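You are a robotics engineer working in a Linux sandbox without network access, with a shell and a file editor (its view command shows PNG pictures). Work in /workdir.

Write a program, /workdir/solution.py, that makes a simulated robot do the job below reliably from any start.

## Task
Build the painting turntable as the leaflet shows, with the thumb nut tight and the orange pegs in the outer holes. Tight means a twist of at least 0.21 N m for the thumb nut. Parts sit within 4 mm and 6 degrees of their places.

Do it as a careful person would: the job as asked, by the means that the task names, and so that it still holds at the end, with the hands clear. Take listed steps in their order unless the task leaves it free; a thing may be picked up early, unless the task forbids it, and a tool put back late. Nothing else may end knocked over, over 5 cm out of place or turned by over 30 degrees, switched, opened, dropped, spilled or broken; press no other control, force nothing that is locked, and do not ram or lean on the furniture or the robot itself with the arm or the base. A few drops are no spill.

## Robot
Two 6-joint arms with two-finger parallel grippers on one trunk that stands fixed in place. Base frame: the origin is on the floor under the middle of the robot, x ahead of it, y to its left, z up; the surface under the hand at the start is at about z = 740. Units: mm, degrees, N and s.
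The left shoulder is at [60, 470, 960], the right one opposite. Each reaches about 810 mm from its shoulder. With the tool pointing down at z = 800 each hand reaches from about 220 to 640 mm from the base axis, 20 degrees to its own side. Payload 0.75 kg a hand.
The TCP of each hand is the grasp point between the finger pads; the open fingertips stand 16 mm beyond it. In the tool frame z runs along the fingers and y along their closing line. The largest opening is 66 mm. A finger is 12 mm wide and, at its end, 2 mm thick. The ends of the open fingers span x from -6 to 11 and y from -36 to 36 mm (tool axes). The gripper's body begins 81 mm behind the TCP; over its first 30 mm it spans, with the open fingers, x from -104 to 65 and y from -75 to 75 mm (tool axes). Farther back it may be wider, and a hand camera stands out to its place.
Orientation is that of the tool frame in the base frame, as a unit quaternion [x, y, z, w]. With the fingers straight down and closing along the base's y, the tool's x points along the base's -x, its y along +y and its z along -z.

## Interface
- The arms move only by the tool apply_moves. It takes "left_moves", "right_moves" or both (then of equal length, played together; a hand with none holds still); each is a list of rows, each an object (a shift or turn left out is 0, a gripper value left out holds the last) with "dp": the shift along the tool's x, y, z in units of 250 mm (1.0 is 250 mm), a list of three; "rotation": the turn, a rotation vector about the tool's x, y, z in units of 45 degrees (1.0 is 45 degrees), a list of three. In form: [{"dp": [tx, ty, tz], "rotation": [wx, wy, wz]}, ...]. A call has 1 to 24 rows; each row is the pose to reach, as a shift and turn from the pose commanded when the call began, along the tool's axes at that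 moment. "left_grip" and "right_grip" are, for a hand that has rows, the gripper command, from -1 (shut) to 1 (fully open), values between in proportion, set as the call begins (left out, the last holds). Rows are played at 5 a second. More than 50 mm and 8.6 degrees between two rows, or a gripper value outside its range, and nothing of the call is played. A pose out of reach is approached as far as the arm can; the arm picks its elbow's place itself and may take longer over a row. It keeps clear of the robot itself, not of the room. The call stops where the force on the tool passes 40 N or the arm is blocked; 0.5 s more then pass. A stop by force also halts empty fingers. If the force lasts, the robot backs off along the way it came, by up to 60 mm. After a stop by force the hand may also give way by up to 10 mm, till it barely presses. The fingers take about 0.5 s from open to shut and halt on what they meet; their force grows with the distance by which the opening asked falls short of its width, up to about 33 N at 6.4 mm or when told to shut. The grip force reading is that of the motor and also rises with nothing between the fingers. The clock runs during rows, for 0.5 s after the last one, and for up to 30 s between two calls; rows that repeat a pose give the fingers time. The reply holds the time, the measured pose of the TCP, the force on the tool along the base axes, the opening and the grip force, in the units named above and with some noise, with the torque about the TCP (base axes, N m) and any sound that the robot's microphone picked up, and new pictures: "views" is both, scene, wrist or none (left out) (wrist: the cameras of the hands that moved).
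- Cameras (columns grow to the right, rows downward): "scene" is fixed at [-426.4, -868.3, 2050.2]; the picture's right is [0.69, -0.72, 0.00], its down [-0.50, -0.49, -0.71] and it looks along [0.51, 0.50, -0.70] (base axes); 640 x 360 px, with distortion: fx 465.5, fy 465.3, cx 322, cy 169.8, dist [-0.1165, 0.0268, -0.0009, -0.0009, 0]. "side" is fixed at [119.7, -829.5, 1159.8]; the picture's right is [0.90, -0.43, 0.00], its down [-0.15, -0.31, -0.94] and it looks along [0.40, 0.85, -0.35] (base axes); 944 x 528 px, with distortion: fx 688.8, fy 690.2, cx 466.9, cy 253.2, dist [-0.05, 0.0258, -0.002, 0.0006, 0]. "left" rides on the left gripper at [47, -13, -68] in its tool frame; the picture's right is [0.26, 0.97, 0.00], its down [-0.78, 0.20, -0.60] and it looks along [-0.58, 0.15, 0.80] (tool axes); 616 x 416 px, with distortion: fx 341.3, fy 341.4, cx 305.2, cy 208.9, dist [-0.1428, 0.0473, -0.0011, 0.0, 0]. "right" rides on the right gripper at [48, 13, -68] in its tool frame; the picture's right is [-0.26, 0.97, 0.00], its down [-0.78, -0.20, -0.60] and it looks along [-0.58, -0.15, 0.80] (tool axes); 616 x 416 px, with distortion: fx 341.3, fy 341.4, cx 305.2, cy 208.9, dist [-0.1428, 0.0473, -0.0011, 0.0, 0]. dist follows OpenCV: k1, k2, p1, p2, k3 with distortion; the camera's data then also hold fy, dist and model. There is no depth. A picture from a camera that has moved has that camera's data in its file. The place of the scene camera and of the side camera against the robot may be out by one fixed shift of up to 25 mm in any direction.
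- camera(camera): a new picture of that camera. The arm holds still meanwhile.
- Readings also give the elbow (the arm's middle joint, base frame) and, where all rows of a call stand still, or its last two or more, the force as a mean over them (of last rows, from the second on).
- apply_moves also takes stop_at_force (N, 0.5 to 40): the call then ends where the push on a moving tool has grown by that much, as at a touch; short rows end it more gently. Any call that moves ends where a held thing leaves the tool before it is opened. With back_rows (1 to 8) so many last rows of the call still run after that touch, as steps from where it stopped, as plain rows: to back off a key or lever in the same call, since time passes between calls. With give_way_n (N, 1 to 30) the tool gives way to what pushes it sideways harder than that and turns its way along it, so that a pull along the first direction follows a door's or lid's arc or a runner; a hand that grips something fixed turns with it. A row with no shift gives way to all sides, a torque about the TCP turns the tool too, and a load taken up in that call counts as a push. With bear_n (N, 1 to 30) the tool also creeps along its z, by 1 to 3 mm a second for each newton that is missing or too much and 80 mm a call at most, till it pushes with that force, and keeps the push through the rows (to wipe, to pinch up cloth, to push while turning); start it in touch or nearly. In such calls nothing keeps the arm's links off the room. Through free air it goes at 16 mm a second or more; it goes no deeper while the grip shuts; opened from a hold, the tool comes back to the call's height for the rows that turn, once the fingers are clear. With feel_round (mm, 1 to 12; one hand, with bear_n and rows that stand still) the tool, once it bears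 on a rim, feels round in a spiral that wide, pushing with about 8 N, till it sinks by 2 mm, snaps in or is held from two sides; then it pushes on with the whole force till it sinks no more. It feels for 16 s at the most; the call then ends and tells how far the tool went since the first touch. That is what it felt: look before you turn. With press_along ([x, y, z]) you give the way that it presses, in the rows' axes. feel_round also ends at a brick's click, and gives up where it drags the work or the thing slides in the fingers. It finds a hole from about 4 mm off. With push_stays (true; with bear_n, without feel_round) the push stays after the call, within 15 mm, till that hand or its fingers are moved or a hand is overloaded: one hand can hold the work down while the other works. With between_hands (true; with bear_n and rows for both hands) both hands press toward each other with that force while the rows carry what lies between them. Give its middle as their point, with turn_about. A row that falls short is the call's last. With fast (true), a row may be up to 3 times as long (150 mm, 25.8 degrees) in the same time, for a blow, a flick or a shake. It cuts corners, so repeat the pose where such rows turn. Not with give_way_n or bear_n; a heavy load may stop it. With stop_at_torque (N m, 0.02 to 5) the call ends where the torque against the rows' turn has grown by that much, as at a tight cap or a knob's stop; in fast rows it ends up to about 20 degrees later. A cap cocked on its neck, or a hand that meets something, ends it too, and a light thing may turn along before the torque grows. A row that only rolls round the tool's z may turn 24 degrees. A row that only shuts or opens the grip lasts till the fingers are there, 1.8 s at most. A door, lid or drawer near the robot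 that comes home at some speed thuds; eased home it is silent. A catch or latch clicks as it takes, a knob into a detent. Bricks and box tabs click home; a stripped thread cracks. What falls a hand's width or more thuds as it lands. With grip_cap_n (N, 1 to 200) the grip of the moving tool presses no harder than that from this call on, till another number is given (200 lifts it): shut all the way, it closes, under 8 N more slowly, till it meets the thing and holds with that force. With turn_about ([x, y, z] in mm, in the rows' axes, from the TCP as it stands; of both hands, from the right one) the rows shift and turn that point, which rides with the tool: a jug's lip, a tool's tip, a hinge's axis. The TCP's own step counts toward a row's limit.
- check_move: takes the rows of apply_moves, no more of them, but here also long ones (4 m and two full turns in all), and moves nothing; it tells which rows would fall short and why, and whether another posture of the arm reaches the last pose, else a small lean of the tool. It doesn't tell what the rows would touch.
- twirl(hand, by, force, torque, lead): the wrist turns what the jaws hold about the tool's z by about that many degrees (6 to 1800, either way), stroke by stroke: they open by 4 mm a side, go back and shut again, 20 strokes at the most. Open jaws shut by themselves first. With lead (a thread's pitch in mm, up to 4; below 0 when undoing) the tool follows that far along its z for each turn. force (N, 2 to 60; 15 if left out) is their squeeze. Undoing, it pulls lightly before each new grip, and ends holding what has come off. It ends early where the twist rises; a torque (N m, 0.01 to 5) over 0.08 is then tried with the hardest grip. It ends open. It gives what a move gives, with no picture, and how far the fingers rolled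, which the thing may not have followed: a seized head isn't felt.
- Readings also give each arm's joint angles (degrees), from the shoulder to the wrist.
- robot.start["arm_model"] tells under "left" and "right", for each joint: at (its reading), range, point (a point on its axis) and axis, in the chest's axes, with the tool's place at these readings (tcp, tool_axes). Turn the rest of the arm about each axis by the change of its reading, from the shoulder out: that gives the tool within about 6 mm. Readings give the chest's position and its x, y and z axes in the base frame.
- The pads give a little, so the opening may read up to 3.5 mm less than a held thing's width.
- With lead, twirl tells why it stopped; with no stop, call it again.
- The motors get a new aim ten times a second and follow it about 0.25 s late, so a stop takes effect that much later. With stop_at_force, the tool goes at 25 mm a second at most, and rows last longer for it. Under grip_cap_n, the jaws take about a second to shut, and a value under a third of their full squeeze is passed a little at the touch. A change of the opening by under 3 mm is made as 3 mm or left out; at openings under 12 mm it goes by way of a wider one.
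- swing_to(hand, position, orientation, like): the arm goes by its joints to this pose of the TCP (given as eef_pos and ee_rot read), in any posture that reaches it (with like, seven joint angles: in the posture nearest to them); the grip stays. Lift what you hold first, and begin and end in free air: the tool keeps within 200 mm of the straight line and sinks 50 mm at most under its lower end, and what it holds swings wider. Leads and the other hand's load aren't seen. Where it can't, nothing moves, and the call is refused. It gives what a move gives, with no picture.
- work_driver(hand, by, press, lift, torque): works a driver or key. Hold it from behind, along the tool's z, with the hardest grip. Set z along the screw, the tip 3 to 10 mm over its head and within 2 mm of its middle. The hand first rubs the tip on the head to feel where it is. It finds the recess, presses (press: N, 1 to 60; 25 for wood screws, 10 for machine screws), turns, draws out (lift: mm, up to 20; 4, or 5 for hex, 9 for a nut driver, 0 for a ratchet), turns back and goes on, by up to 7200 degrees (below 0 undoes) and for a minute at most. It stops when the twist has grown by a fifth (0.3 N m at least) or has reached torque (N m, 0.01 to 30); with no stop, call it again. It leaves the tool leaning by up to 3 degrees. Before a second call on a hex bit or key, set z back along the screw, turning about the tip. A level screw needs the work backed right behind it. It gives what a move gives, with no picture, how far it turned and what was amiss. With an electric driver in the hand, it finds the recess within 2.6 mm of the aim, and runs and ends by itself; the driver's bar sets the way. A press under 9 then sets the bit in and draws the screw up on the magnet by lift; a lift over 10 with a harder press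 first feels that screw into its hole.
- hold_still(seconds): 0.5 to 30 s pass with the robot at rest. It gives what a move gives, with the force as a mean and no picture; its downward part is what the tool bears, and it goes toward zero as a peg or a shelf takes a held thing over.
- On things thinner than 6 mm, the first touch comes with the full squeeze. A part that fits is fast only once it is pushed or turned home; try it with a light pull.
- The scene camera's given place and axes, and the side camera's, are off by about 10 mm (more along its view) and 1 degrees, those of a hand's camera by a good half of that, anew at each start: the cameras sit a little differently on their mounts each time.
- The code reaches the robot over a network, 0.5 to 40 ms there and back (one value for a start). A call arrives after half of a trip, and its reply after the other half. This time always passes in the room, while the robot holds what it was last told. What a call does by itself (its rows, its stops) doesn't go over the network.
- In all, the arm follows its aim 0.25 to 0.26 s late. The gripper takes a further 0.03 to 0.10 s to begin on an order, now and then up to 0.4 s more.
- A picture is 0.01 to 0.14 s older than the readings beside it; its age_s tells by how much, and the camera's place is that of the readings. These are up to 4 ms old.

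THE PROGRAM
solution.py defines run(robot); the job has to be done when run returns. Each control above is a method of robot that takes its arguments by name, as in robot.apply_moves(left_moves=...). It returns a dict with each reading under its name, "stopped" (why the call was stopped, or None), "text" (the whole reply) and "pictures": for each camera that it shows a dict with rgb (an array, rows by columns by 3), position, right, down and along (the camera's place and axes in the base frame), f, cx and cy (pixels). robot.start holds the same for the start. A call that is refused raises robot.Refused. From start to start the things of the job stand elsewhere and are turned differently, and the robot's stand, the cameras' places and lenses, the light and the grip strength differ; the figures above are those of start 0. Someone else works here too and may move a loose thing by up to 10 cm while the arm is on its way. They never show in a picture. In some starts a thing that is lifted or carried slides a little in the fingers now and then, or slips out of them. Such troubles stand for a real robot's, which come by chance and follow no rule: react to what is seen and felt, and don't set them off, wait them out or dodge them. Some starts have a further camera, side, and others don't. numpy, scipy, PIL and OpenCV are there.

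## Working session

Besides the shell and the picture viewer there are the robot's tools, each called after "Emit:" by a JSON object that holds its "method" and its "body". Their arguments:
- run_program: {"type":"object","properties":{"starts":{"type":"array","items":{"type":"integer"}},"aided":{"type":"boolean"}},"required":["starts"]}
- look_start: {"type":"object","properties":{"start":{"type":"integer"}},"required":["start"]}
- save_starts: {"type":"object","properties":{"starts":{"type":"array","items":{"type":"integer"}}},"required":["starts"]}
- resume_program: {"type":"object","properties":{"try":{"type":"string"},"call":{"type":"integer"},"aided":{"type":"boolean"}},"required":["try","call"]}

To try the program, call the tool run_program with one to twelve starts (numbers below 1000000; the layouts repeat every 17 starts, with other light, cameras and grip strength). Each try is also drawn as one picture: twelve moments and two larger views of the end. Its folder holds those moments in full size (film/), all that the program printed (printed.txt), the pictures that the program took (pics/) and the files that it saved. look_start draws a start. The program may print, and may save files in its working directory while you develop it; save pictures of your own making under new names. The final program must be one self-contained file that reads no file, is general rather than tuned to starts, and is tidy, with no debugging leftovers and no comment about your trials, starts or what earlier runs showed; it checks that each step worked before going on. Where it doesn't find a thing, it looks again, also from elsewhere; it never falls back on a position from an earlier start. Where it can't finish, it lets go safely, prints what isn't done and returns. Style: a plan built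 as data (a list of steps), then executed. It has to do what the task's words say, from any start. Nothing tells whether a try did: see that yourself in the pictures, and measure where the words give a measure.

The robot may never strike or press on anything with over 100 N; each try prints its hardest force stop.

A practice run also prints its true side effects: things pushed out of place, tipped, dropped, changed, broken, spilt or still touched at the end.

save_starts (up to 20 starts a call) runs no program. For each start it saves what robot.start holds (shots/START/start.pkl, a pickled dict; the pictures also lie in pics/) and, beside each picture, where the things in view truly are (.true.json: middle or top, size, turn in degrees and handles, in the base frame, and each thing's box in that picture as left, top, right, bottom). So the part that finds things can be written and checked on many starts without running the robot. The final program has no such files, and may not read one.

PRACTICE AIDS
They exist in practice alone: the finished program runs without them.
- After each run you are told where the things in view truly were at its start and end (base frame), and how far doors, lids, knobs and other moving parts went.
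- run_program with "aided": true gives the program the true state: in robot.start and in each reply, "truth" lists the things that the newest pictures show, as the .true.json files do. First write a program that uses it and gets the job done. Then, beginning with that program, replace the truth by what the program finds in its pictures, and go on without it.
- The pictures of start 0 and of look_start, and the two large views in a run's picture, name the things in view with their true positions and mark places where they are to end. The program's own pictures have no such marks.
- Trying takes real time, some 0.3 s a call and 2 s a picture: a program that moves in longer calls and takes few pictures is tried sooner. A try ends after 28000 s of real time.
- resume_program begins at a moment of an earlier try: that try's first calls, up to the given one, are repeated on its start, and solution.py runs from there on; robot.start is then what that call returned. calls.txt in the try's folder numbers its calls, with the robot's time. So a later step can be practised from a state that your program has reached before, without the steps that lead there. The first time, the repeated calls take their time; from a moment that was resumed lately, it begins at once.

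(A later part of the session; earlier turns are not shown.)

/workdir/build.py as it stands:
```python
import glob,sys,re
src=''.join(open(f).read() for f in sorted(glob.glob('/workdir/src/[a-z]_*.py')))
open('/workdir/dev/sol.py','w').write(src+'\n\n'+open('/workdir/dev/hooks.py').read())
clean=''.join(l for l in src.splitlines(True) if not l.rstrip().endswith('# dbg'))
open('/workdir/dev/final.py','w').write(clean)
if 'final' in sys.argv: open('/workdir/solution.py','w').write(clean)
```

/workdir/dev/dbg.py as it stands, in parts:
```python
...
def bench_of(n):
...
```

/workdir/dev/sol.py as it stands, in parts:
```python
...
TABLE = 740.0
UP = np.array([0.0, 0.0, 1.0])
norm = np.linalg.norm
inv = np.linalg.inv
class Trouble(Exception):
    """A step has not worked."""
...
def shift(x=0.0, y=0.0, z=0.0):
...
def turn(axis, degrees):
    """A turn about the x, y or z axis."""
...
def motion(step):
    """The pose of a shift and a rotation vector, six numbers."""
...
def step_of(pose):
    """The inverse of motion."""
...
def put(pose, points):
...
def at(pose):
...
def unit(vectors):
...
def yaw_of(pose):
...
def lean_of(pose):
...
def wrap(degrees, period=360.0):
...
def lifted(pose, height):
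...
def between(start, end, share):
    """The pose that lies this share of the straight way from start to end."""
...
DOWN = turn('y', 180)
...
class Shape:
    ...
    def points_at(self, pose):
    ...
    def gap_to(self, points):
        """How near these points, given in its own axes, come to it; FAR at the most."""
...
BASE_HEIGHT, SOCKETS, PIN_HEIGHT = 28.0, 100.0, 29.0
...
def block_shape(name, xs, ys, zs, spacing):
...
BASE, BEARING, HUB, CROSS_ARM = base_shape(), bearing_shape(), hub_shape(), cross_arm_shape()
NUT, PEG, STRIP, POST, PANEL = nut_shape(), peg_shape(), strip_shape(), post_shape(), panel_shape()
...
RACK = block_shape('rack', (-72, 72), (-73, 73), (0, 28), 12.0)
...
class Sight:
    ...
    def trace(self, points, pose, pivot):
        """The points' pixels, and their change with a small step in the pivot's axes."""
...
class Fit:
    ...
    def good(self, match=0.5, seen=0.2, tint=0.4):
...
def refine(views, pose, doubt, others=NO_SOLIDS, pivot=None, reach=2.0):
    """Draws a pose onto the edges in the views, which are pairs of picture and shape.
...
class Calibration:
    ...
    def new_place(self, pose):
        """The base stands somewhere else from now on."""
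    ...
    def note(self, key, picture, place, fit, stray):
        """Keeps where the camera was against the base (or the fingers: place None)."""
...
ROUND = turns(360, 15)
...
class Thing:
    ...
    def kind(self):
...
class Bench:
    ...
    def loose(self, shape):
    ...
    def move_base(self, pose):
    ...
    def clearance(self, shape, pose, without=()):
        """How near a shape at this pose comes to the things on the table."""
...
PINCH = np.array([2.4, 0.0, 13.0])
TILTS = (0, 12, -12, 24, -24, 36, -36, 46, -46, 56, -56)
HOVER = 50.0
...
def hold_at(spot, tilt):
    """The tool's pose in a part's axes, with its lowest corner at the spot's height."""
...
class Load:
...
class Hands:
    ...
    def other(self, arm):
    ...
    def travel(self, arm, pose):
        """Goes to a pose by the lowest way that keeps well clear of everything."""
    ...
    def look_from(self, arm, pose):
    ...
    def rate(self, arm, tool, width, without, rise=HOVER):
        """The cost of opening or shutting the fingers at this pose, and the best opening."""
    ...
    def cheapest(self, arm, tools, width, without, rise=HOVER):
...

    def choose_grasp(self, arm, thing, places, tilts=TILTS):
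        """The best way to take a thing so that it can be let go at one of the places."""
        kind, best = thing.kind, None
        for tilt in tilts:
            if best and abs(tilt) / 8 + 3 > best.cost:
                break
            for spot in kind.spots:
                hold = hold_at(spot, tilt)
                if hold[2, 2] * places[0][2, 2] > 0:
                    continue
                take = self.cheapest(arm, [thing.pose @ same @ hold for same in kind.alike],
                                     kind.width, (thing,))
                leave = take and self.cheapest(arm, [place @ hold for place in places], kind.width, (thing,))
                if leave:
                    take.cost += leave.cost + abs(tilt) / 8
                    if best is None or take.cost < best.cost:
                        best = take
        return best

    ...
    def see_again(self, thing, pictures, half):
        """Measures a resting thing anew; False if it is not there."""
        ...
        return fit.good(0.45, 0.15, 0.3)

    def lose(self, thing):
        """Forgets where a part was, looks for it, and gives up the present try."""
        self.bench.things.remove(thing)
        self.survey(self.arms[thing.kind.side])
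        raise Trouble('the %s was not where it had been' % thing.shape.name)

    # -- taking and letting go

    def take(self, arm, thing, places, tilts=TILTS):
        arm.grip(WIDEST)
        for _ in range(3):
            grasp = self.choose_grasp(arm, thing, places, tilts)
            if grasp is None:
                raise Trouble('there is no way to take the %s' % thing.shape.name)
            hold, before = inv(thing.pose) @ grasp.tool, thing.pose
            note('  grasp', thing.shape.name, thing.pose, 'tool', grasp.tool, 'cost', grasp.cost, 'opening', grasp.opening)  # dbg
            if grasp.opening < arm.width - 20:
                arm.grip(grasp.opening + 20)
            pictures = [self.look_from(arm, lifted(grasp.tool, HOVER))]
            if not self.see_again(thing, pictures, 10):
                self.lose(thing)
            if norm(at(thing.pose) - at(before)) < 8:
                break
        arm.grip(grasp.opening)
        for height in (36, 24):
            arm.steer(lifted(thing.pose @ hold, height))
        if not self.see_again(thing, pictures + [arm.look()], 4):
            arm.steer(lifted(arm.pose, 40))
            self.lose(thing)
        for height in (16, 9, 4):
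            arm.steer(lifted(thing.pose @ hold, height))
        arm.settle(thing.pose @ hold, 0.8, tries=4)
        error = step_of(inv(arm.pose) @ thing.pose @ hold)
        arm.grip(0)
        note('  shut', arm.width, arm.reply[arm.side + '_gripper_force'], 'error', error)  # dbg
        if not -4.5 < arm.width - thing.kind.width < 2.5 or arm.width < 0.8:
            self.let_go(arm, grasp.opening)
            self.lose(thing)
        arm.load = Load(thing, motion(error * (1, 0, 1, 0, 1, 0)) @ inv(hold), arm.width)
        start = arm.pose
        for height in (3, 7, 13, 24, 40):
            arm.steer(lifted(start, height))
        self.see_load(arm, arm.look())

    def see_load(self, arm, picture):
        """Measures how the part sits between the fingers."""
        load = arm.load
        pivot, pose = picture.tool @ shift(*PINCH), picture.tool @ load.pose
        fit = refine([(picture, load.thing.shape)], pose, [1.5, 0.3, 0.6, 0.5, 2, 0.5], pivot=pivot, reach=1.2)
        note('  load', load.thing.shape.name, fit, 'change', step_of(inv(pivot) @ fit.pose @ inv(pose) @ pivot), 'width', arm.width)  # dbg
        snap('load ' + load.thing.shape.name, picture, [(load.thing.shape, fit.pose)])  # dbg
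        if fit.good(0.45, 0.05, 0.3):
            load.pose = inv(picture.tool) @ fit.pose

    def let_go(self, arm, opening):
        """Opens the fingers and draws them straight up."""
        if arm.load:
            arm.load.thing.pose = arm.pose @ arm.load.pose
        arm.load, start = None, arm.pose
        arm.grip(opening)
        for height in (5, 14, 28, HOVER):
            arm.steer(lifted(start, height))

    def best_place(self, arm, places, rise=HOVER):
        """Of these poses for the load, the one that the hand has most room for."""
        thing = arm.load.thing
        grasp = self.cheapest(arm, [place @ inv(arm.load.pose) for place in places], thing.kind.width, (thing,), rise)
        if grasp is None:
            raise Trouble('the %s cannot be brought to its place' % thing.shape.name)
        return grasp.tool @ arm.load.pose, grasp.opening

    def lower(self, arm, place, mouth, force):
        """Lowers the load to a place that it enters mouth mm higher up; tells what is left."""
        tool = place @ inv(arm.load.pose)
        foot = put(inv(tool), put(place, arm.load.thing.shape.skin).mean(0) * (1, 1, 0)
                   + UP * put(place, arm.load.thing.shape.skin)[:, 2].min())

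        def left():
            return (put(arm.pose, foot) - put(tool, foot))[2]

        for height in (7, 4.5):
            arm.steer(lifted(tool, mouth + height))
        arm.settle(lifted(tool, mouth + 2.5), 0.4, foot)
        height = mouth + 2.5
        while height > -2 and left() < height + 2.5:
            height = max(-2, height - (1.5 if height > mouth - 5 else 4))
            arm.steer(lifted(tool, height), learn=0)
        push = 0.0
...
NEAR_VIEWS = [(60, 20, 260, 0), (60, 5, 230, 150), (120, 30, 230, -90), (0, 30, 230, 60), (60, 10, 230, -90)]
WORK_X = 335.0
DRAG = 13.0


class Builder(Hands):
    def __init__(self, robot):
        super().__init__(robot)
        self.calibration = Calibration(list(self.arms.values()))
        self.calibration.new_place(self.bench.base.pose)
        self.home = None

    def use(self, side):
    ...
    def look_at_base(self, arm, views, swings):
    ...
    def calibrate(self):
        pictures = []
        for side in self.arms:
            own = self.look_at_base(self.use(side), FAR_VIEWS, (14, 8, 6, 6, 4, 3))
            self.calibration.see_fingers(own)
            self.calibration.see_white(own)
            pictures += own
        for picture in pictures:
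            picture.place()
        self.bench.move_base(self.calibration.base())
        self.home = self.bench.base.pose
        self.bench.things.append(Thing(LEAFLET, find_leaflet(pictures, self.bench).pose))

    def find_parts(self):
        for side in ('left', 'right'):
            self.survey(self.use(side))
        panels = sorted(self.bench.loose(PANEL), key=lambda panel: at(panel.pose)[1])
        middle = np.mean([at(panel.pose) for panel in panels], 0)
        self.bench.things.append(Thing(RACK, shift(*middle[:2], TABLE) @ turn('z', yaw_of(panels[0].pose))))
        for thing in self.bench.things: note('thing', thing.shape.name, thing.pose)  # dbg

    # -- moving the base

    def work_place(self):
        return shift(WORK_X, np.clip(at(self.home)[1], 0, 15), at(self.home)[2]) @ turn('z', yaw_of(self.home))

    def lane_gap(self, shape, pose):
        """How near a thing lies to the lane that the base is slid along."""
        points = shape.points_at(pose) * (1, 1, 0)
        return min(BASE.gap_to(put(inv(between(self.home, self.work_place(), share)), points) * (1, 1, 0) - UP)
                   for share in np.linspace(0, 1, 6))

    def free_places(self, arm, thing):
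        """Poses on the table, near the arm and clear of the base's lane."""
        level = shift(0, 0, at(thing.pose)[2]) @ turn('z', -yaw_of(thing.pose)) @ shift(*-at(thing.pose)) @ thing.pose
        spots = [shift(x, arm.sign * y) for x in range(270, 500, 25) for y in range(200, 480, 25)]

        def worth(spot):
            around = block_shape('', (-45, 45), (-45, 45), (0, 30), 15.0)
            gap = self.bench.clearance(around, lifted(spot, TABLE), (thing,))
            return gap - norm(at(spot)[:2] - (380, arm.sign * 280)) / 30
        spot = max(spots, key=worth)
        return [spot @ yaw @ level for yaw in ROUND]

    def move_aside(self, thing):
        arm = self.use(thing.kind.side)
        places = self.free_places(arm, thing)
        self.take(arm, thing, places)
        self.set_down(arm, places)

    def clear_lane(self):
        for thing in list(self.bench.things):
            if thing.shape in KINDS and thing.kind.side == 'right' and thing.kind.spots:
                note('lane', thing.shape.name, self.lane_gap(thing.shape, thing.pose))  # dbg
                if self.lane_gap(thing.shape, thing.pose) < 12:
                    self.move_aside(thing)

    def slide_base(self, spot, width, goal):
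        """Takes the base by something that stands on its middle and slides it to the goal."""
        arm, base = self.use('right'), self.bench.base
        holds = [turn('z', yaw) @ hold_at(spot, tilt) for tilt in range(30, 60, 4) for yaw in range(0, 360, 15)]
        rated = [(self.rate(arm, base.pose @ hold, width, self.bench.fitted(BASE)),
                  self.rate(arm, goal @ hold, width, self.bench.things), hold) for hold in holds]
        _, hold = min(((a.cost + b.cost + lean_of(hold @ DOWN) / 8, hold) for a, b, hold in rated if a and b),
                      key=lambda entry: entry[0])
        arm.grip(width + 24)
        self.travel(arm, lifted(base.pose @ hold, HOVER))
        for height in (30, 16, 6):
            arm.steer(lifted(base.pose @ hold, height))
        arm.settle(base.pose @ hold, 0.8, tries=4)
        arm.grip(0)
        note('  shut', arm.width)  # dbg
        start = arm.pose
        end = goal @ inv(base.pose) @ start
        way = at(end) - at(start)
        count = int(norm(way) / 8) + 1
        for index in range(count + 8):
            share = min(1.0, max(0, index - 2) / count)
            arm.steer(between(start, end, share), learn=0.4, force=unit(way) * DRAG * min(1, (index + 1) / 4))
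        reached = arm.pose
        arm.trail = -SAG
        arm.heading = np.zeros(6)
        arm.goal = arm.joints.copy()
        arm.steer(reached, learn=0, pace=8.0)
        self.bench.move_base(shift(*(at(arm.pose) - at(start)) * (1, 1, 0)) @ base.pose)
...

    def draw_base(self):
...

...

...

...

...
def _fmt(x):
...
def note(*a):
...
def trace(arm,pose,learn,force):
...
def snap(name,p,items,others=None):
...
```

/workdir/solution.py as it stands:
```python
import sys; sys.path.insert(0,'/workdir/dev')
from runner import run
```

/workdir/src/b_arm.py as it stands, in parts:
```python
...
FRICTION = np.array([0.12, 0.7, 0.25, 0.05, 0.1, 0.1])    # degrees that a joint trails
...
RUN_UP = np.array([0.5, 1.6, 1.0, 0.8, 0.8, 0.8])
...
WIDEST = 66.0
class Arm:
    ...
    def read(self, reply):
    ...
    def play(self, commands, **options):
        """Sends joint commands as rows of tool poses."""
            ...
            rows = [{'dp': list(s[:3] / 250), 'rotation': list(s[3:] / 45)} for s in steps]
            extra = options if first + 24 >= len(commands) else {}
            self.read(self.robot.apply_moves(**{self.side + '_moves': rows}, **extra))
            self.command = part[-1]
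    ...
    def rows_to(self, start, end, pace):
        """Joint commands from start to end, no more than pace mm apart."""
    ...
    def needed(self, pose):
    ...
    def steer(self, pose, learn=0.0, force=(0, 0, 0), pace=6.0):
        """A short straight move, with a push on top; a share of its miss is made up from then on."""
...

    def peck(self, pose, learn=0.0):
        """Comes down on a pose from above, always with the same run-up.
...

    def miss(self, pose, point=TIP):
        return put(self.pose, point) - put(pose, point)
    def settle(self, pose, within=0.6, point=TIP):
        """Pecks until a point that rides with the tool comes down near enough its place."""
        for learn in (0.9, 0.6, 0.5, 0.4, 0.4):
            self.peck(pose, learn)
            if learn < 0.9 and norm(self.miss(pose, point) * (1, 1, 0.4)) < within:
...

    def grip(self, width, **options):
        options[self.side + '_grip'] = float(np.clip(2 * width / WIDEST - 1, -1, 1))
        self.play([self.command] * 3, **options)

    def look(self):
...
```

View /workdir/tmp/a.png

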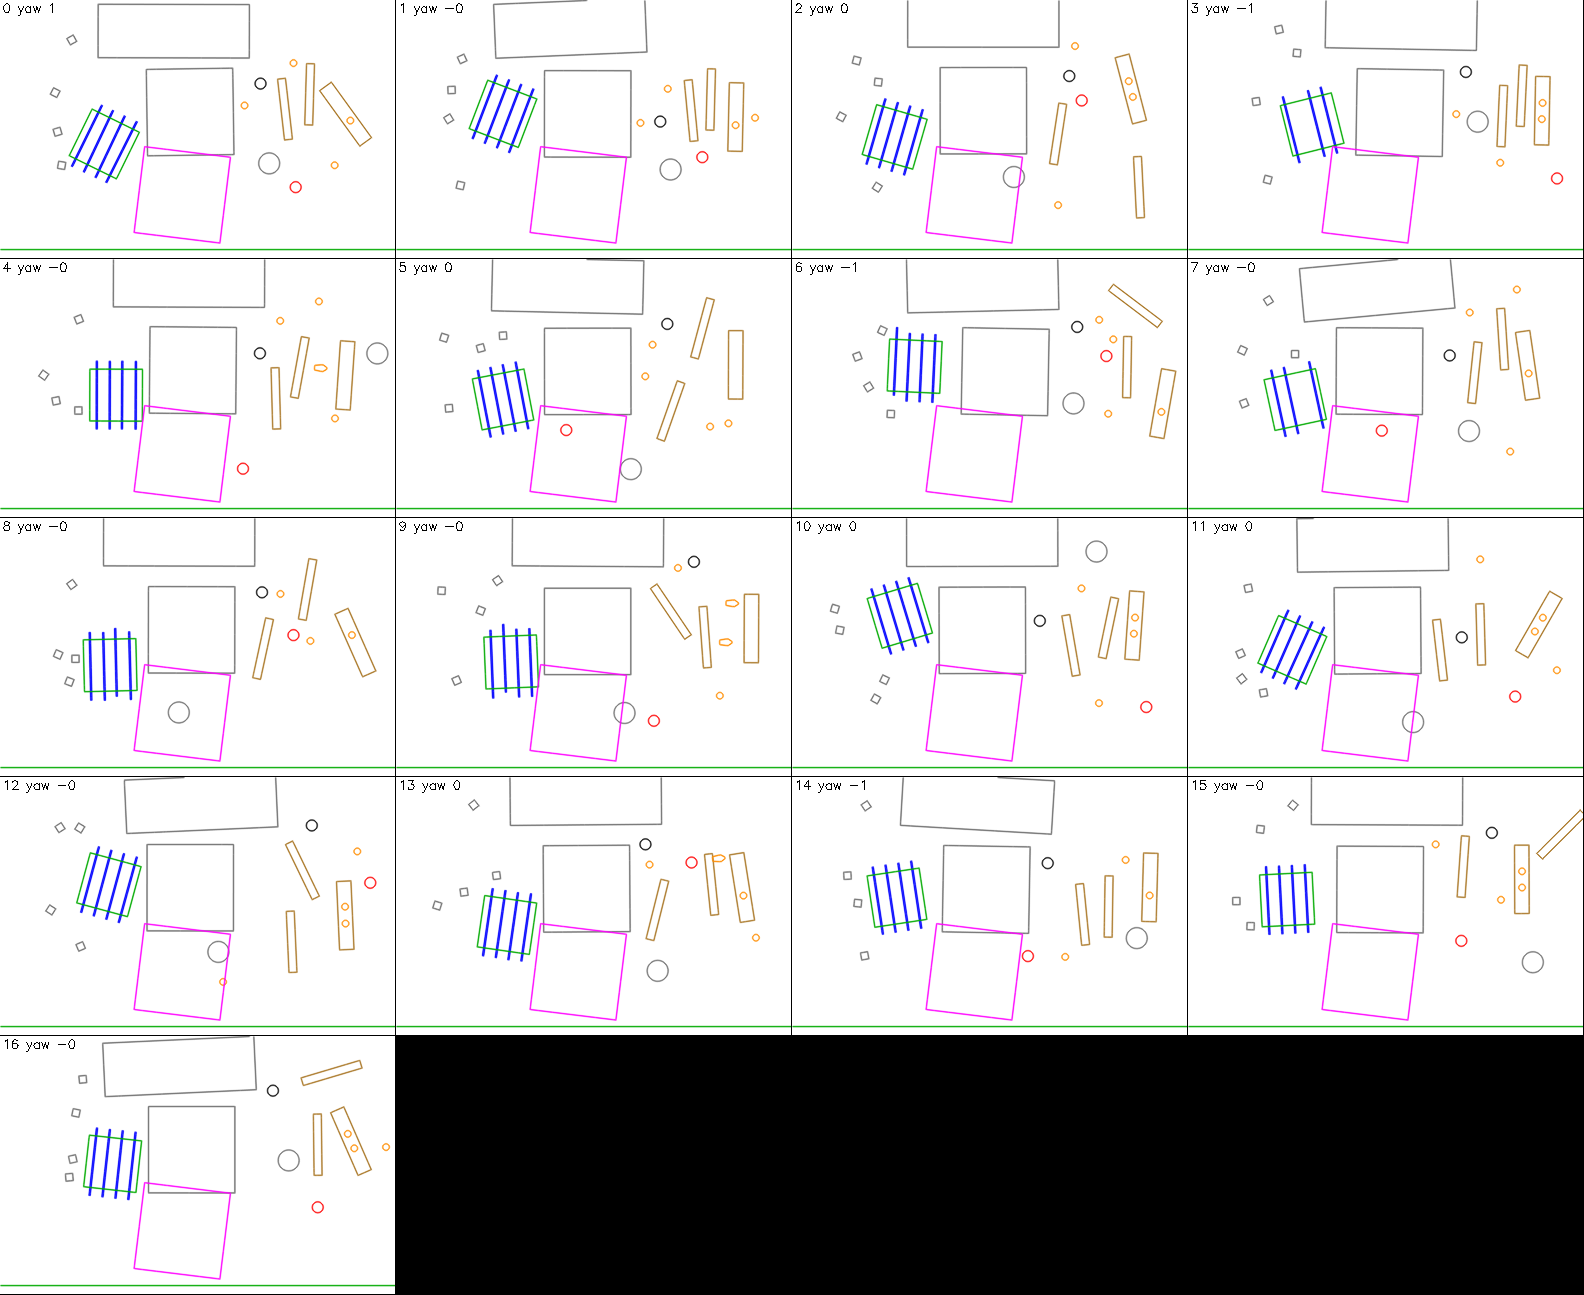

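```bash
cd /workdir; python3 - <<'E'
s=open('src/b_arm.py').read()
a=s.index('    def peck'); b=s.index('    def miss')
s=s[:a]+'''    def peck(self, pose, clear=0.0, learn=0.0):
        """Comes straight down on a pose, after a run-up that is done clear mm above it.

        The joints stick and slip on small corrections, but trail alike after like moves.
        """
        heights = np.linspace(clear + 10, 0, int(np.ceil(clear / 5)) + 3)
        path = [self.needed(lifted(pose, height)) for height in heights]
        self.goal, self.heading = path[-1], np.where(path[-1] - path[-2] < -0.015, -1.0, 1.0)
        back = 0.4 * (path[0] - path[1]) - self.heading * RUN_UP
        rows = [joints + self.bias + self.heading * FRICTION
                for joints in [path[0] + back] * 2 + [path[0] + back / 2] + path]
        self.play(self.rows_to(self.command, rows[0], 12.0) + rows[1:], give_way_n=30)
        self.bias = self.bias + learn * (self.goal - self.joints)
        trace(self, pose, learn, 0)  # dbg

    def tug(self, pose):
        """Adds the way to a pose to the command, so that the pull grows until something gives."""
        self.play(self.rows_to(self.command, self.command + self.needed(pose) - self.joints, 6.0), give_way_n=30)

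    def relax(self):
        """Stops pushing."""
        self.goal, self.heading = self.joints.copy(), np.zeros(6)
        self.steer(self.pose, pace=8.0)

'''+s[b:]
s=s.replace("self.peck(pose, learn)","self.peck(pose, learn=learn)")
s=s.replace('''    def grip(self, width, **options):
        options[self.side + '_grip'] = float(np.clip(2 * width / WIDEST - 1, -1, 1))
        self.play([self.command] * 3, **options)
''','''    def grip(self, width):
        self.play([self.command] * 3, **{self.side + '_grip': float(np.clip(2 * width / WIDEST - 1, -1, 1))})
''')
s=s.replace('''            extra = options if first + 24 >= len(commands) else {}
            self.read(self.robot.apply_moves(**{self.side + '_moves': rows}, **extra))''','''            self.read(self.robot.apply_moves(**{self.side + '_moves': rows}, **options))''')
open('src/b_arm.py','w').write(s)

s=open('src/g_handling.py').read()
a=s.index('    # -- taking and letting go')
s=s[:a]+'''    # -- taking and letting go

    def take(self, arm, thing, places, tilts=TILTS, rise=HOVER):
        """Takes a part in a way that lets it be brought to one of the places."""
        for _ in range(3):
            grasp = self.choose_grasp(arm, thing, places, tilts, rise)
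            if grasp is None:
                raise Trouble('there is no way to take the %s' % thing.shape.name)
            hold, before = inv(thing.pose) @ grasp.tool, thing.pose
            note('  grasp', thing.shape.name, thing.pose, 'tool', grasp.tool, 'cost', grasp.cost, 'opening', grasp.opening)  # dbg
            arm.grip(grasp.opening + 20)
            pictures = [self.look_from(arm, lifted(grasp.tool, HOVER))]
            if not self.see_again(thing, pictures, 10):
                self.lose(thing)
            if norm(at(thing.pose) - at(before)) < 8:
                break
        clear = thing.shape.points_at(thing.pose)[:, 2].max() - put(thing.pose @ hold, PINCH)[2] + 8
        arm.settle(lifted(thing.pose @ hold, clear), 1.0)
        if not self.see_again(thing, pictures + [arm.look()], 4):
            self.lose(thing)
        arm.grip(grasp.opening)
        arm.peck(thing.pose @ hold, clear - 8)
        error = step_of(inv(arm.pose) @ thing.pose @ hold)
        arm.grip(0)
        note('  shut', arm.width, arm.reply[arm.side + '_gripper_force'], 'error', error)  # dbg
        if not -4.5 < arm.width - thing.kind.width < 2.5 or arm.width < 0.8:
            self.let_go(arm, grasp.opening)
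            self.lose(thing)
        arm.load = Load(thing, motion(error * (1, 0, 1, 0, 1, 0)) @ inv(hold), arm.width)
        self.rise(arm, 40)
        self.see_load(arm, arm.look())

    def rise(self, arm, height):
        start = arm.pose
        arm.goal = arm.joints.copy()
        for share, learn in ((0.2, 0.0), (0.55, 0.3), (1.0, 0.3)):
            arm.steer(lifted(start, share * height), learn)

    def see_load(self, arm, picture):
        """Measures how the part sits between the fingers."""
        load = arm.load
        pivot, pose = picture.tool @ shift(*PINCH), picture.tool @ load.pose
        fit = refine([(picture, load.thing.shape)], pose, [1.5, 0.3, 0.6, 0.5, 2, 0.5], pivot=pivot, reach=1.2)
        note('  load', load.thing.shape.name, fit, 'change', step_of(inv(pivot) @ fit.pose @ inv(pose) @ pivot), 'width', arm.width)  # dbg
        snap('load ' + load.thing.shape.name, picture, [(load.thing.shape, fit.pose)])  # dbg
        if fit.good(0.45, 0.05, 0.3):
            load.pose = inv(picture.tool) @ fit.pose

    def let_go(self, arm, opening):
        """Opens the fingers and draws them straight up."""
        if arm.load:
            arm.load.thing.pose = arm.pose @ arm.load.pose
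        arm.load = None
        arm.grip(opening)
        self.rise(arm, 40)

    def best_place(self, arm, places, rise=HOVER):
        """Of these poses for the load, the one that the hand has most room for."""
        thing = arm.load.thing
        grasp = self.cheapest(arm, [place @ inv(arm.load.pose) for place in places], thing.kind.width, (thing,), rise)
        if grasp is None:
            raise Trouble('the %s cannot be brought to its place' % thing.shape.name)
        return grasp.tool @ arm.load.pose, grasp.opening

    def set_down(self, arm, places):
        place, opening = self.best_place(arm, places)
        tool, thing = place @ inv(arm.load.pose), arm.load.thing
        self.travel(arm, lifted(tool, 25))
        arm.settle(lifted(tool, 7), 1.2)
        arm.peck(lifted(tool, -2), 5)
        self.let_go(arm, opening)
        thing.pose = place
        self.see_again(thing, [arm.look()], 6)
'''
s=s.replace("def choose_grasp(self, arm, thing, places, tilts=TILTS):","def choose_grasp(self, arm, thing, places, tilts=TILTS, rise=HOVER):")
s=s.replace("kind.width, (thing,))\n                if leave:","kind.width, (thing,), rise)\n                if leave:")
open('src/g_handling.py','w').write(s)

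s=open('src/h_building.py').read()
a=s.index('    # -- moving the base')
s=s[:a]+'''    # -- moving the base

    def way_gap(self, thing, way):
        """How near a thing lies to the way that the base is slid along."""
        points = thing.shape.points_at(thing.pose) * (1, 1, 0)
        return min(BASE.gap_to(put(inv(pose), points) * (1, 1, 0) - UP) for pose in way)

    def plan_way(self):
        """Poses of the base from where it is to where both arms reach all of it."""
        start = self.bench.base.pose
        fixed = [thing for thing in self.bench.things if thing.shape in (RACK, PANEL, POST)]
        for y in range(45, -21, -5):
            goal = shift(WORK_X, y, at(start)[2]) @ turn('z', WORK_YAW)
            bend = shift(min(at(start)[0], WORK_X + 90), min(at(start)[1], y), at(start)[2])
            way = [between(a, b, share) for a, b in ((start, bend), (bend, goal))
                   for share in np.linspace(0, 1, int(norm(at(b) - at(a)) / 7) + 2)[1:]]
            if all(self.way_gap(thing, way[::-2]) > min(12, self.way_gap(thing, [start]) - 1) for thing in fixed):
                break
        return way

    def free_places(self, arm, thing):
        """Poses for a thing, resting as it does, on a free spot near the arm."""
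        level = turn('z', -yaw_of(thing.pose)) @ shift(*-thing.middle * (1, 1, 0)) @ thing.pose
        spots = [shift(x, arm.sign * y) for x in range(270, 500, 25) for y in range(175, 480, 25)]
        around = block_shape('', (-45, 45), (-45, 45), (0, 30), 15.0)

        def worth(spot):
            gap = self.bench.clearance(around, lifted(spot, TABLE), (thing,))
            return gap - norm(at(spot)[:2] - (380, arm.sign * 250)) / 30
        spot = max(spots, key=worth)
        return [spot @ yaw @ level for yaw in ROUND]

    def move_aside(self, arm, thing, places):
        self.take(arm, thing, places)
        self.set_down(arm, places)

    def clear_way(self):
        way = self.plan_way()
        note('way', way[-1])  # dbg
        for thing in list(self.bench.things):
            if thing.shape in (BEARING, HUB, NUT, PEG, CROSS_ARM):
                if self.way_gap(thing, way) < min(18, self.way_gap(thing, [self.bench.base.pose]) - 2):
                    arm = self.use('right')
                    self.move_aside(arm, thing, self.free_places(arm, thing))

    def draw_base(self):
        """Takes the base by its pin, bears most of its weight and slides it nearer."""
        arm, base, way = self.use('right'), self.bench.base, self.plan_way()
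        start, width = base.pose, 10
        holds = [turn('z', yaw) @ hold_at(shift(z=5), tilt) for tilt in range(24, 58, 4) for yaw in range(0, 360, 15)]
        rated = [([self.rate(arm, pose @ hold, width, (base,)) for pose in (start, way[-1])], hold) for hold in holds]
        hold = min(((ends, hold) for ends, hold in rated if all(ends)),
                   key=lambda entry: sum(end.cost for end in entry[0]) + lean_of(entry[1] @ DOWN) / 8)[1]
        note('hold', start @ hold)  # dbg
        arm.grip(width + 24)
        self.travel(arm, lifted(start @ hold, HOVER))
        arm.settle(lifted(start @ hold, PIN_HEIGHT), 1.0)
        arm.peck(start @ hold, PIN_HEIGHT - 8)
        arm.grip(0)
        note('  shut', arm.width)  # dbg
        taken, pin = arm.pose, put(inv(arm.pose), at(start) + UP * 10)
        pull = unit(at(way[-1]) - at(start)) * 2.5
        for share in (0.5, 1.0):
            arm.steer(taken, force=share * (pull + UP * LIFT))
        for pose in way + way[-1:] * 3:
            for _ in range(6):
                here = put(arm.pose, pin) * (1, 1, 0)
                lag = at(pose) * (1, 1, 0) - here
                twist = wrap(yaw_of(pose) - yaw_of(arm.pose @ inv(taken) @ start))
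                note('    drag', here, lag, twist, (arm.command - arm.joints).round(1), arm.force, arm.width, put(arm.pose, pin)[2])  # dbg
                arm.tug(shift(*here + 0.6 * lag) @ turn('z', 0.4 * twist) @ shift(*-here) @ arm.pose)
                if norm(lag) < 14:
                    break
            else:
                raise Trouble('the base does not slide')
        arm.relax()
        yaw = yaw_of(arm.pose @ inv(taken) @ start)
        self.bench.move_base(shift(*put(arm.pose, pin)[:2], at(start)[2]) @ turn('z', yaw))
        note('dragged', base.pose)  # dbg
        self.let_go(arm, width + 24)

    def measure_base(self):
        self.calibration.new_place(self.bench.base.pose)
        for side, swings in (('right', (14, 3, 2)), ('left', (4, 2))):
            arm = self.use(side)
            arm.grip(WIDEST)
            self.look_at_base(arm, NEAR_VIEWS, swings)

    # -- fitting parts

    def fetch(self, arm, thing, places, tilts, rise):
        """Takes a part for one of the places, by way of a free spot if need be."""
        if self.choose_grasp(arm, thing, places, tilts, rise) is None:
            spots = [spot for spot in self.free_places(arm, thing)[::2]
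                     if self.choose_grasp(arm, Thing(thing.shape, spot), places, tilts, rise)]
            self.move_aside(arm, thing, spots)
        self.take(arm, thing, places, tilts, rise)

    def insert(self, arm, place, mouth, force):
        """Lowers the load to a place that it enters mouth mm higher up; tells what is left."""
        thing, tool = arm.load.thing, place @ inv(arm.load.pose)
        points = thing.shape.points_at(place)
        foot = put(inv(tool), np.r_[points.mean(0)[:2], points[:, 2].min()])
        arm.settle(lifted(tool, mouth + 5), 0.5, foot)
        picture = arm.look()  # dbg
        snap('hover', picture, [(thing.shape, arm.pose @ arm.load.pose)] + [(other.shape, other.pose) for other in self.bench.things if other.fitted])  # dbg
        height = mouth - 6
        for hop in HOPS:
            aim = shift(*hop) @ tool
            arm.peck(lifted(aim, height), 3)
            if arm.miss(aim, foot)[2] < height + 3:
                break
            note('  blocked at', arm.miss(aim, foot), hop)  # dbg
            arm.steer(lifted(aim, mouth + 6))
        else:
            raise Trouble('the %s does not go in' % thing.shape.name)
        while arm.miss(aim, foot)[2] < height + 3:
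            height -= 5
            arm.steer(lifted(aim, height))
        arm.steer(lifted(aim, arm.miss(aim, foot)[2] - 1), force=-UP * force)
        left = arm.miss(aim, foot)[2]
        note('  lowered', thing.shape.name, 'left', left, 'mouth', mouth, 'at', inv(self.bench.base.pose) @ arm.pose @ arm.load.pose)  # dbg
        arm.steer(lifted(aim, left - 1))
        return left

    def fit_part(self, side, thing, seats, mouth, force=8, tilts=TILTS):
        arm = self.use(side)
        places = [seat @ same for seat in seats for same in thing.kind.alike]
        self.fetch(arm, thing, places, tilts, mouth + 22)
        place, opening = self.best_place(arm, places, mouth + 22)
        self.travel(arm, lifted(place @ inv(arm.load.pose), mouth + 20))
        self.see_load(arm, arm.look())
        self.insert(arm, place, mouth, force)
        snap('down', arm.look(), [(thing.shape, arm.pose @ arm.load.pose)])  # dbg
        self.let_go(arm, opening)
        thing.fitted = True
        thing.pose = shift(*at(thing.pose) - at(place)) @ place
        self.see_again(thing, [arm.look()], 3)
        note('fitted', thing.shape.name, inv(self.bench.base.pose) @ thing.pose)  # dbg

    def fit_bearing(self):
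        self.fit_part('right', self.bench.loose(BEARING)[0], [self.bench.base.pose], PIN_HEIGHT)

    def fit_hub(self):
        self.fit_part('right', self.bench.loose(HUB)[0], [self.bench.base.pose], PIN_HEIGHT)


PLAN = [Builder.calibrate, Builder.find_parts, Builder.clear_way, Builder.draw_base, Builder.measure_base,
        Builder.fit_bearing, Builder.fit_hub]
'''
s=s.replace('''WORK_X = 335.0
DRAG = 13.0
''','''WORK_X, WORK_YAW = 328.0, -7.0
LIFT = 9.0
HOPS = [(0, 0, 0)] + [(*(0.9 * np.sqrt(n) * np.array([np.cos(2.4 * n), np.sin(2.4 * n)])), 0) for n in range(1, 14)]
''')
s=s.replace("        self.home = None\n","").replace("        self.home = self.bench.base.pose\n","")
open('src/h_building.py','w').write(s)
E
python3 build.py; echo '{}' > dev/cfg.json; python3 -c "
import sys; sys.path.insert(0,'dev')
from dbg import *
import sol
st=pickle.load(open('shots/0/start.pkl','rb'))
class R: start=st
for n in range(17,34):
    b=Builder(R); b.bench=bench_of(n); w=b.plan_way(); print(n%17,sol._fmt(w[-1]),len(w),[t.shape.name for t in b.bench.things if t.shape in (BEARING, HUB, NUT, PEG, CROSS_ARM) and b.way_gap(t,w)<min(18,b.way_gap(t,[b.bench.base.pose])-2)])
"
```

```text
0 (328.0 45.0 768.3 y-7.0 l0.0) 35 []
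1 (328.0 45.0 767.5 y-7.0 l0.0) 34 []
2 (328.0 45.0 768.4 y-7.0 l0.0) 35 ['hub']
3 (328.0 0.0 768.2 y-7.0 l0.0) 35 []
4 (328.0 30.0 767.6 y-7.0 l0.0) 35 ['bearing']
5 (328.0 45.0 768.1 y-7.0 l0.0) 35 ['hub', 'bearing']
6 (328.0 40.0 768.0 y-7.0 l0.0) 39 []
7 (328.0 45.0 768.7 y-7.0 l0.0) 35 ['bearing']
8 (328.0 45.0 768.1 y-7.0 l0.0) 35 ['hub']
9 (328.0 30.0 767.6 y-7.0 l0.0) 33 ['hub']
10 (328.0 45.0 767.7 y-7.0 l0.0) 35 []
11 (328.0 45.0 768.4 y-7.0 l0.0) 35 ['hub']
12 (328.0 45.0 768.2 y-7.0 l0.0) 35 ['hub', 'peg']
13 (328.0 45.0 768.4 y-7.0 l0.0) 35 []
14 (328.0 45.0 767.5 y-7.0 l0.0) 35 ['bearing']
15 (328.0 45.0 768.0 y-7.0 l0.0) 35 []
16 (328.0 45.0 767.8 y-7.0 l0.0) 34 []
```

```bash
cd /workdir; ls; ls src dev; wc -l src/*; cat build.py; cat dev/runner.py; cat dev/hooks.py; cat dev/cfg.json
```

```text
build.py
dev
pics
runs
shots
solution.py
src
start0
tmp
dev:
__pycache__
camu.py
cfg.json
dbg.py
final.py
fit0.py
fit1.py
fit2.py
fit2b.py
hooks.py
kin.py
met.py
mont.py
probe.py
runner.py
sol.py

src:
a_geometry.py
b_arm.py
c_shapes.py
d_picture.py
e_calibration.py
f_finding.py
g_handling.py
h_building.py
  100 src/a_geometry.py
  182 src/b_arm.py
  281 src/c_shapes.py
  245 src/d_picture.py
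  124 src/e_calibration.py
  203 src/f_finding.py
  279 src/g_handling.py
  220 src/h_building.py
 1634 total
import glob,sys,re
src=''.join(open(f).read() for f in sorted(glob.glob('/workdir/src/[a-z]_*.py')))
open('/workdir/dev/sol.py','w').write(src+'\n\n'+open('/workdir/dev/hooks.py').read())
clean=''.join(l for l in src.splitlines(True) if not l.rstrip().endswith('# dbg'))
open('/workdir/dev/final.py','w').write(clean)
if 'final' in sys.argv: open('/workdir/solution.py','w').write(clean)
import os
os.environ.setdefault('OMP_NUM_THREADS','1'); os.environ.setdefault('OPENBLAS_NUM_THREADS','1')
import sys,pickle,time,json,traceback,io
import sol
from sol import *
cv2.setNumThreads(1)
class Proxy:
    def __init__(s,robot): s.r=robot; s.start=robot.start; s.Refused=robot.Refused
    def __getattr__(s,name):
        f=getattr(s.r,name)
        def g(**k):
            sol.CALLS[0]+=1; r=f(**k)
            t=r.get('text','')
            for l in t.splitlines():
                if any(w in l.lower() for w in ('sound','heard','stopped','reach','slid','left the')): note('!!',l[:200])
            return r
        return g
SHARED={'shape:'+s.name:s for s in list(KINDS)+[BASE,LEAFLET,RACK,STAND]}
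class P(pickle.Pickler):
    def persistent_id(s,o):
        if isinstance(o,Proxy): return 'robot'
        if isinstance(o,Shape): return 'shape:'+o.name
def load(f,robot):
    class U(pickle.Unpickler):
        def persistent_load(s,i): return robot if i=='robot' else SHARED[i]
    return U(open(f,'rb')).load()
def save(b,f):
    for a in b.arms.values(): a.reply={k:v for k,v in a.reply.items() if k!='pictures'}
    P(open(f,'wb')).dump(b)
def run(robot):
    cfg=json.load(open('/workdir/dev/cfg.json')); robot=Proxy(robot); sol.LOG[0]=open('log.txt','w'); t0=time.time()
    first=0
    if cfg.get('state'):
        b=load(cfg['state'],robot); first,sol.CALLS[0]=map(int,os.path.basename(cfg['state'])[:-4].split('_')[1:])
    else: b=Builder(robot)
    if cfg.get('script'):
        exec(open(cfg['script']).read(),dict(vars(sol),b=b,robot=robot,save=save)); return
    for i in range(first,min(len(PLAN),cfg.get('last',99))):
        note('=== step',i,PLAN[i].__name__,'wall %.0f cpu %.0f'%(time.time()-t0,time.process_time()))
        try: PLAN[i](b)
        except Exception: note(traceback.format_exc()); print('failed in step',i,traceback.format_exc()[-600:]); return
        save(b,'state_%d_%d.pkl'%(i+1,sol.CALLS[0]))
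    print('done wall %.0f cpu %.0f calls %d'%(time.time()-t0,time.process_time(),sol.CALLS[0]))
import os as _os, time as _time
np.set_printoptions(suppress=True,precision=2,linewidth=200)
LOG=[None]; CALLS=[0]; SHOTS=[0]
def _fmt(x):
    if isinstance(x,Fit): return '[%s m%.2f s%.2f t%.2f]'%(_fmt(x.pose),x.match,x.seen,x.tint)
    if isinstance(x,np.ndarray) and x.shape==(4,4): return '(%.1f %.1f %.1f y%.1f l%.1f)'%(*at(x),yaw_of(x),lean_of(x))
    if isinstance(x,(float,np.floating)): return '%.2f'%x
    return str(x)
def note(*a):
    if LOG[0]: LOG[0].write('%4d '%CALLS[0]+' '.join(map(_fmt,a))+'\n'); LOG[0].flush()
def trace(arm,pose,learn,force):
    e=arm.miss(pose); r=pose[:3,:3]@step_of(inv(pose)@arm.pose)[3:]
    note('      .',arm.side[0],'z%.1f'%at(pose)[2],'e',e.round(1),'r',r.round(1),'dq',(arm.joints-arm.goal).round(2),'tr',(arm.command-arm.joints).round(1),'F',arm.force.round(0),'' if learn else 'hold',np.array(force).round(0) if np.any(force) else '')
def snap(name,p,items,others=None):
    if not LOG[0]: return
    im=cv2.resize((255*(p.rgb[...,::-1]/255.)**.7).astype('u1'),None,fx=2,fy=2,interpolation=cv2.INTER_CUBIC)
    for (shape,pose),col in zip(items,[(0,0,255),(255,255,0),(255,0,255)]*5):
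        si=Sight(p,shape,pose,NO_SOLIDS if others is None else others)
        for u in p.project(put(pose,si.edges[:,:3])):
            u=u*2+.5; cv2.circle(im,(int(u[0]*16),int(u[1]*16)),20,col,-1,cv2.LINE_AA,4)
    cv2.putText(im,'%d %s'%(CALLS[0],name),(5,25),0,.9,(0,255,255),2)
    _os.makedirs('snaps',exist_ok=True); cv2.imwrite('snaps/%04d_%s.jpg'%(CALLS[0],name.replace(' ','_')),im)
{}
```

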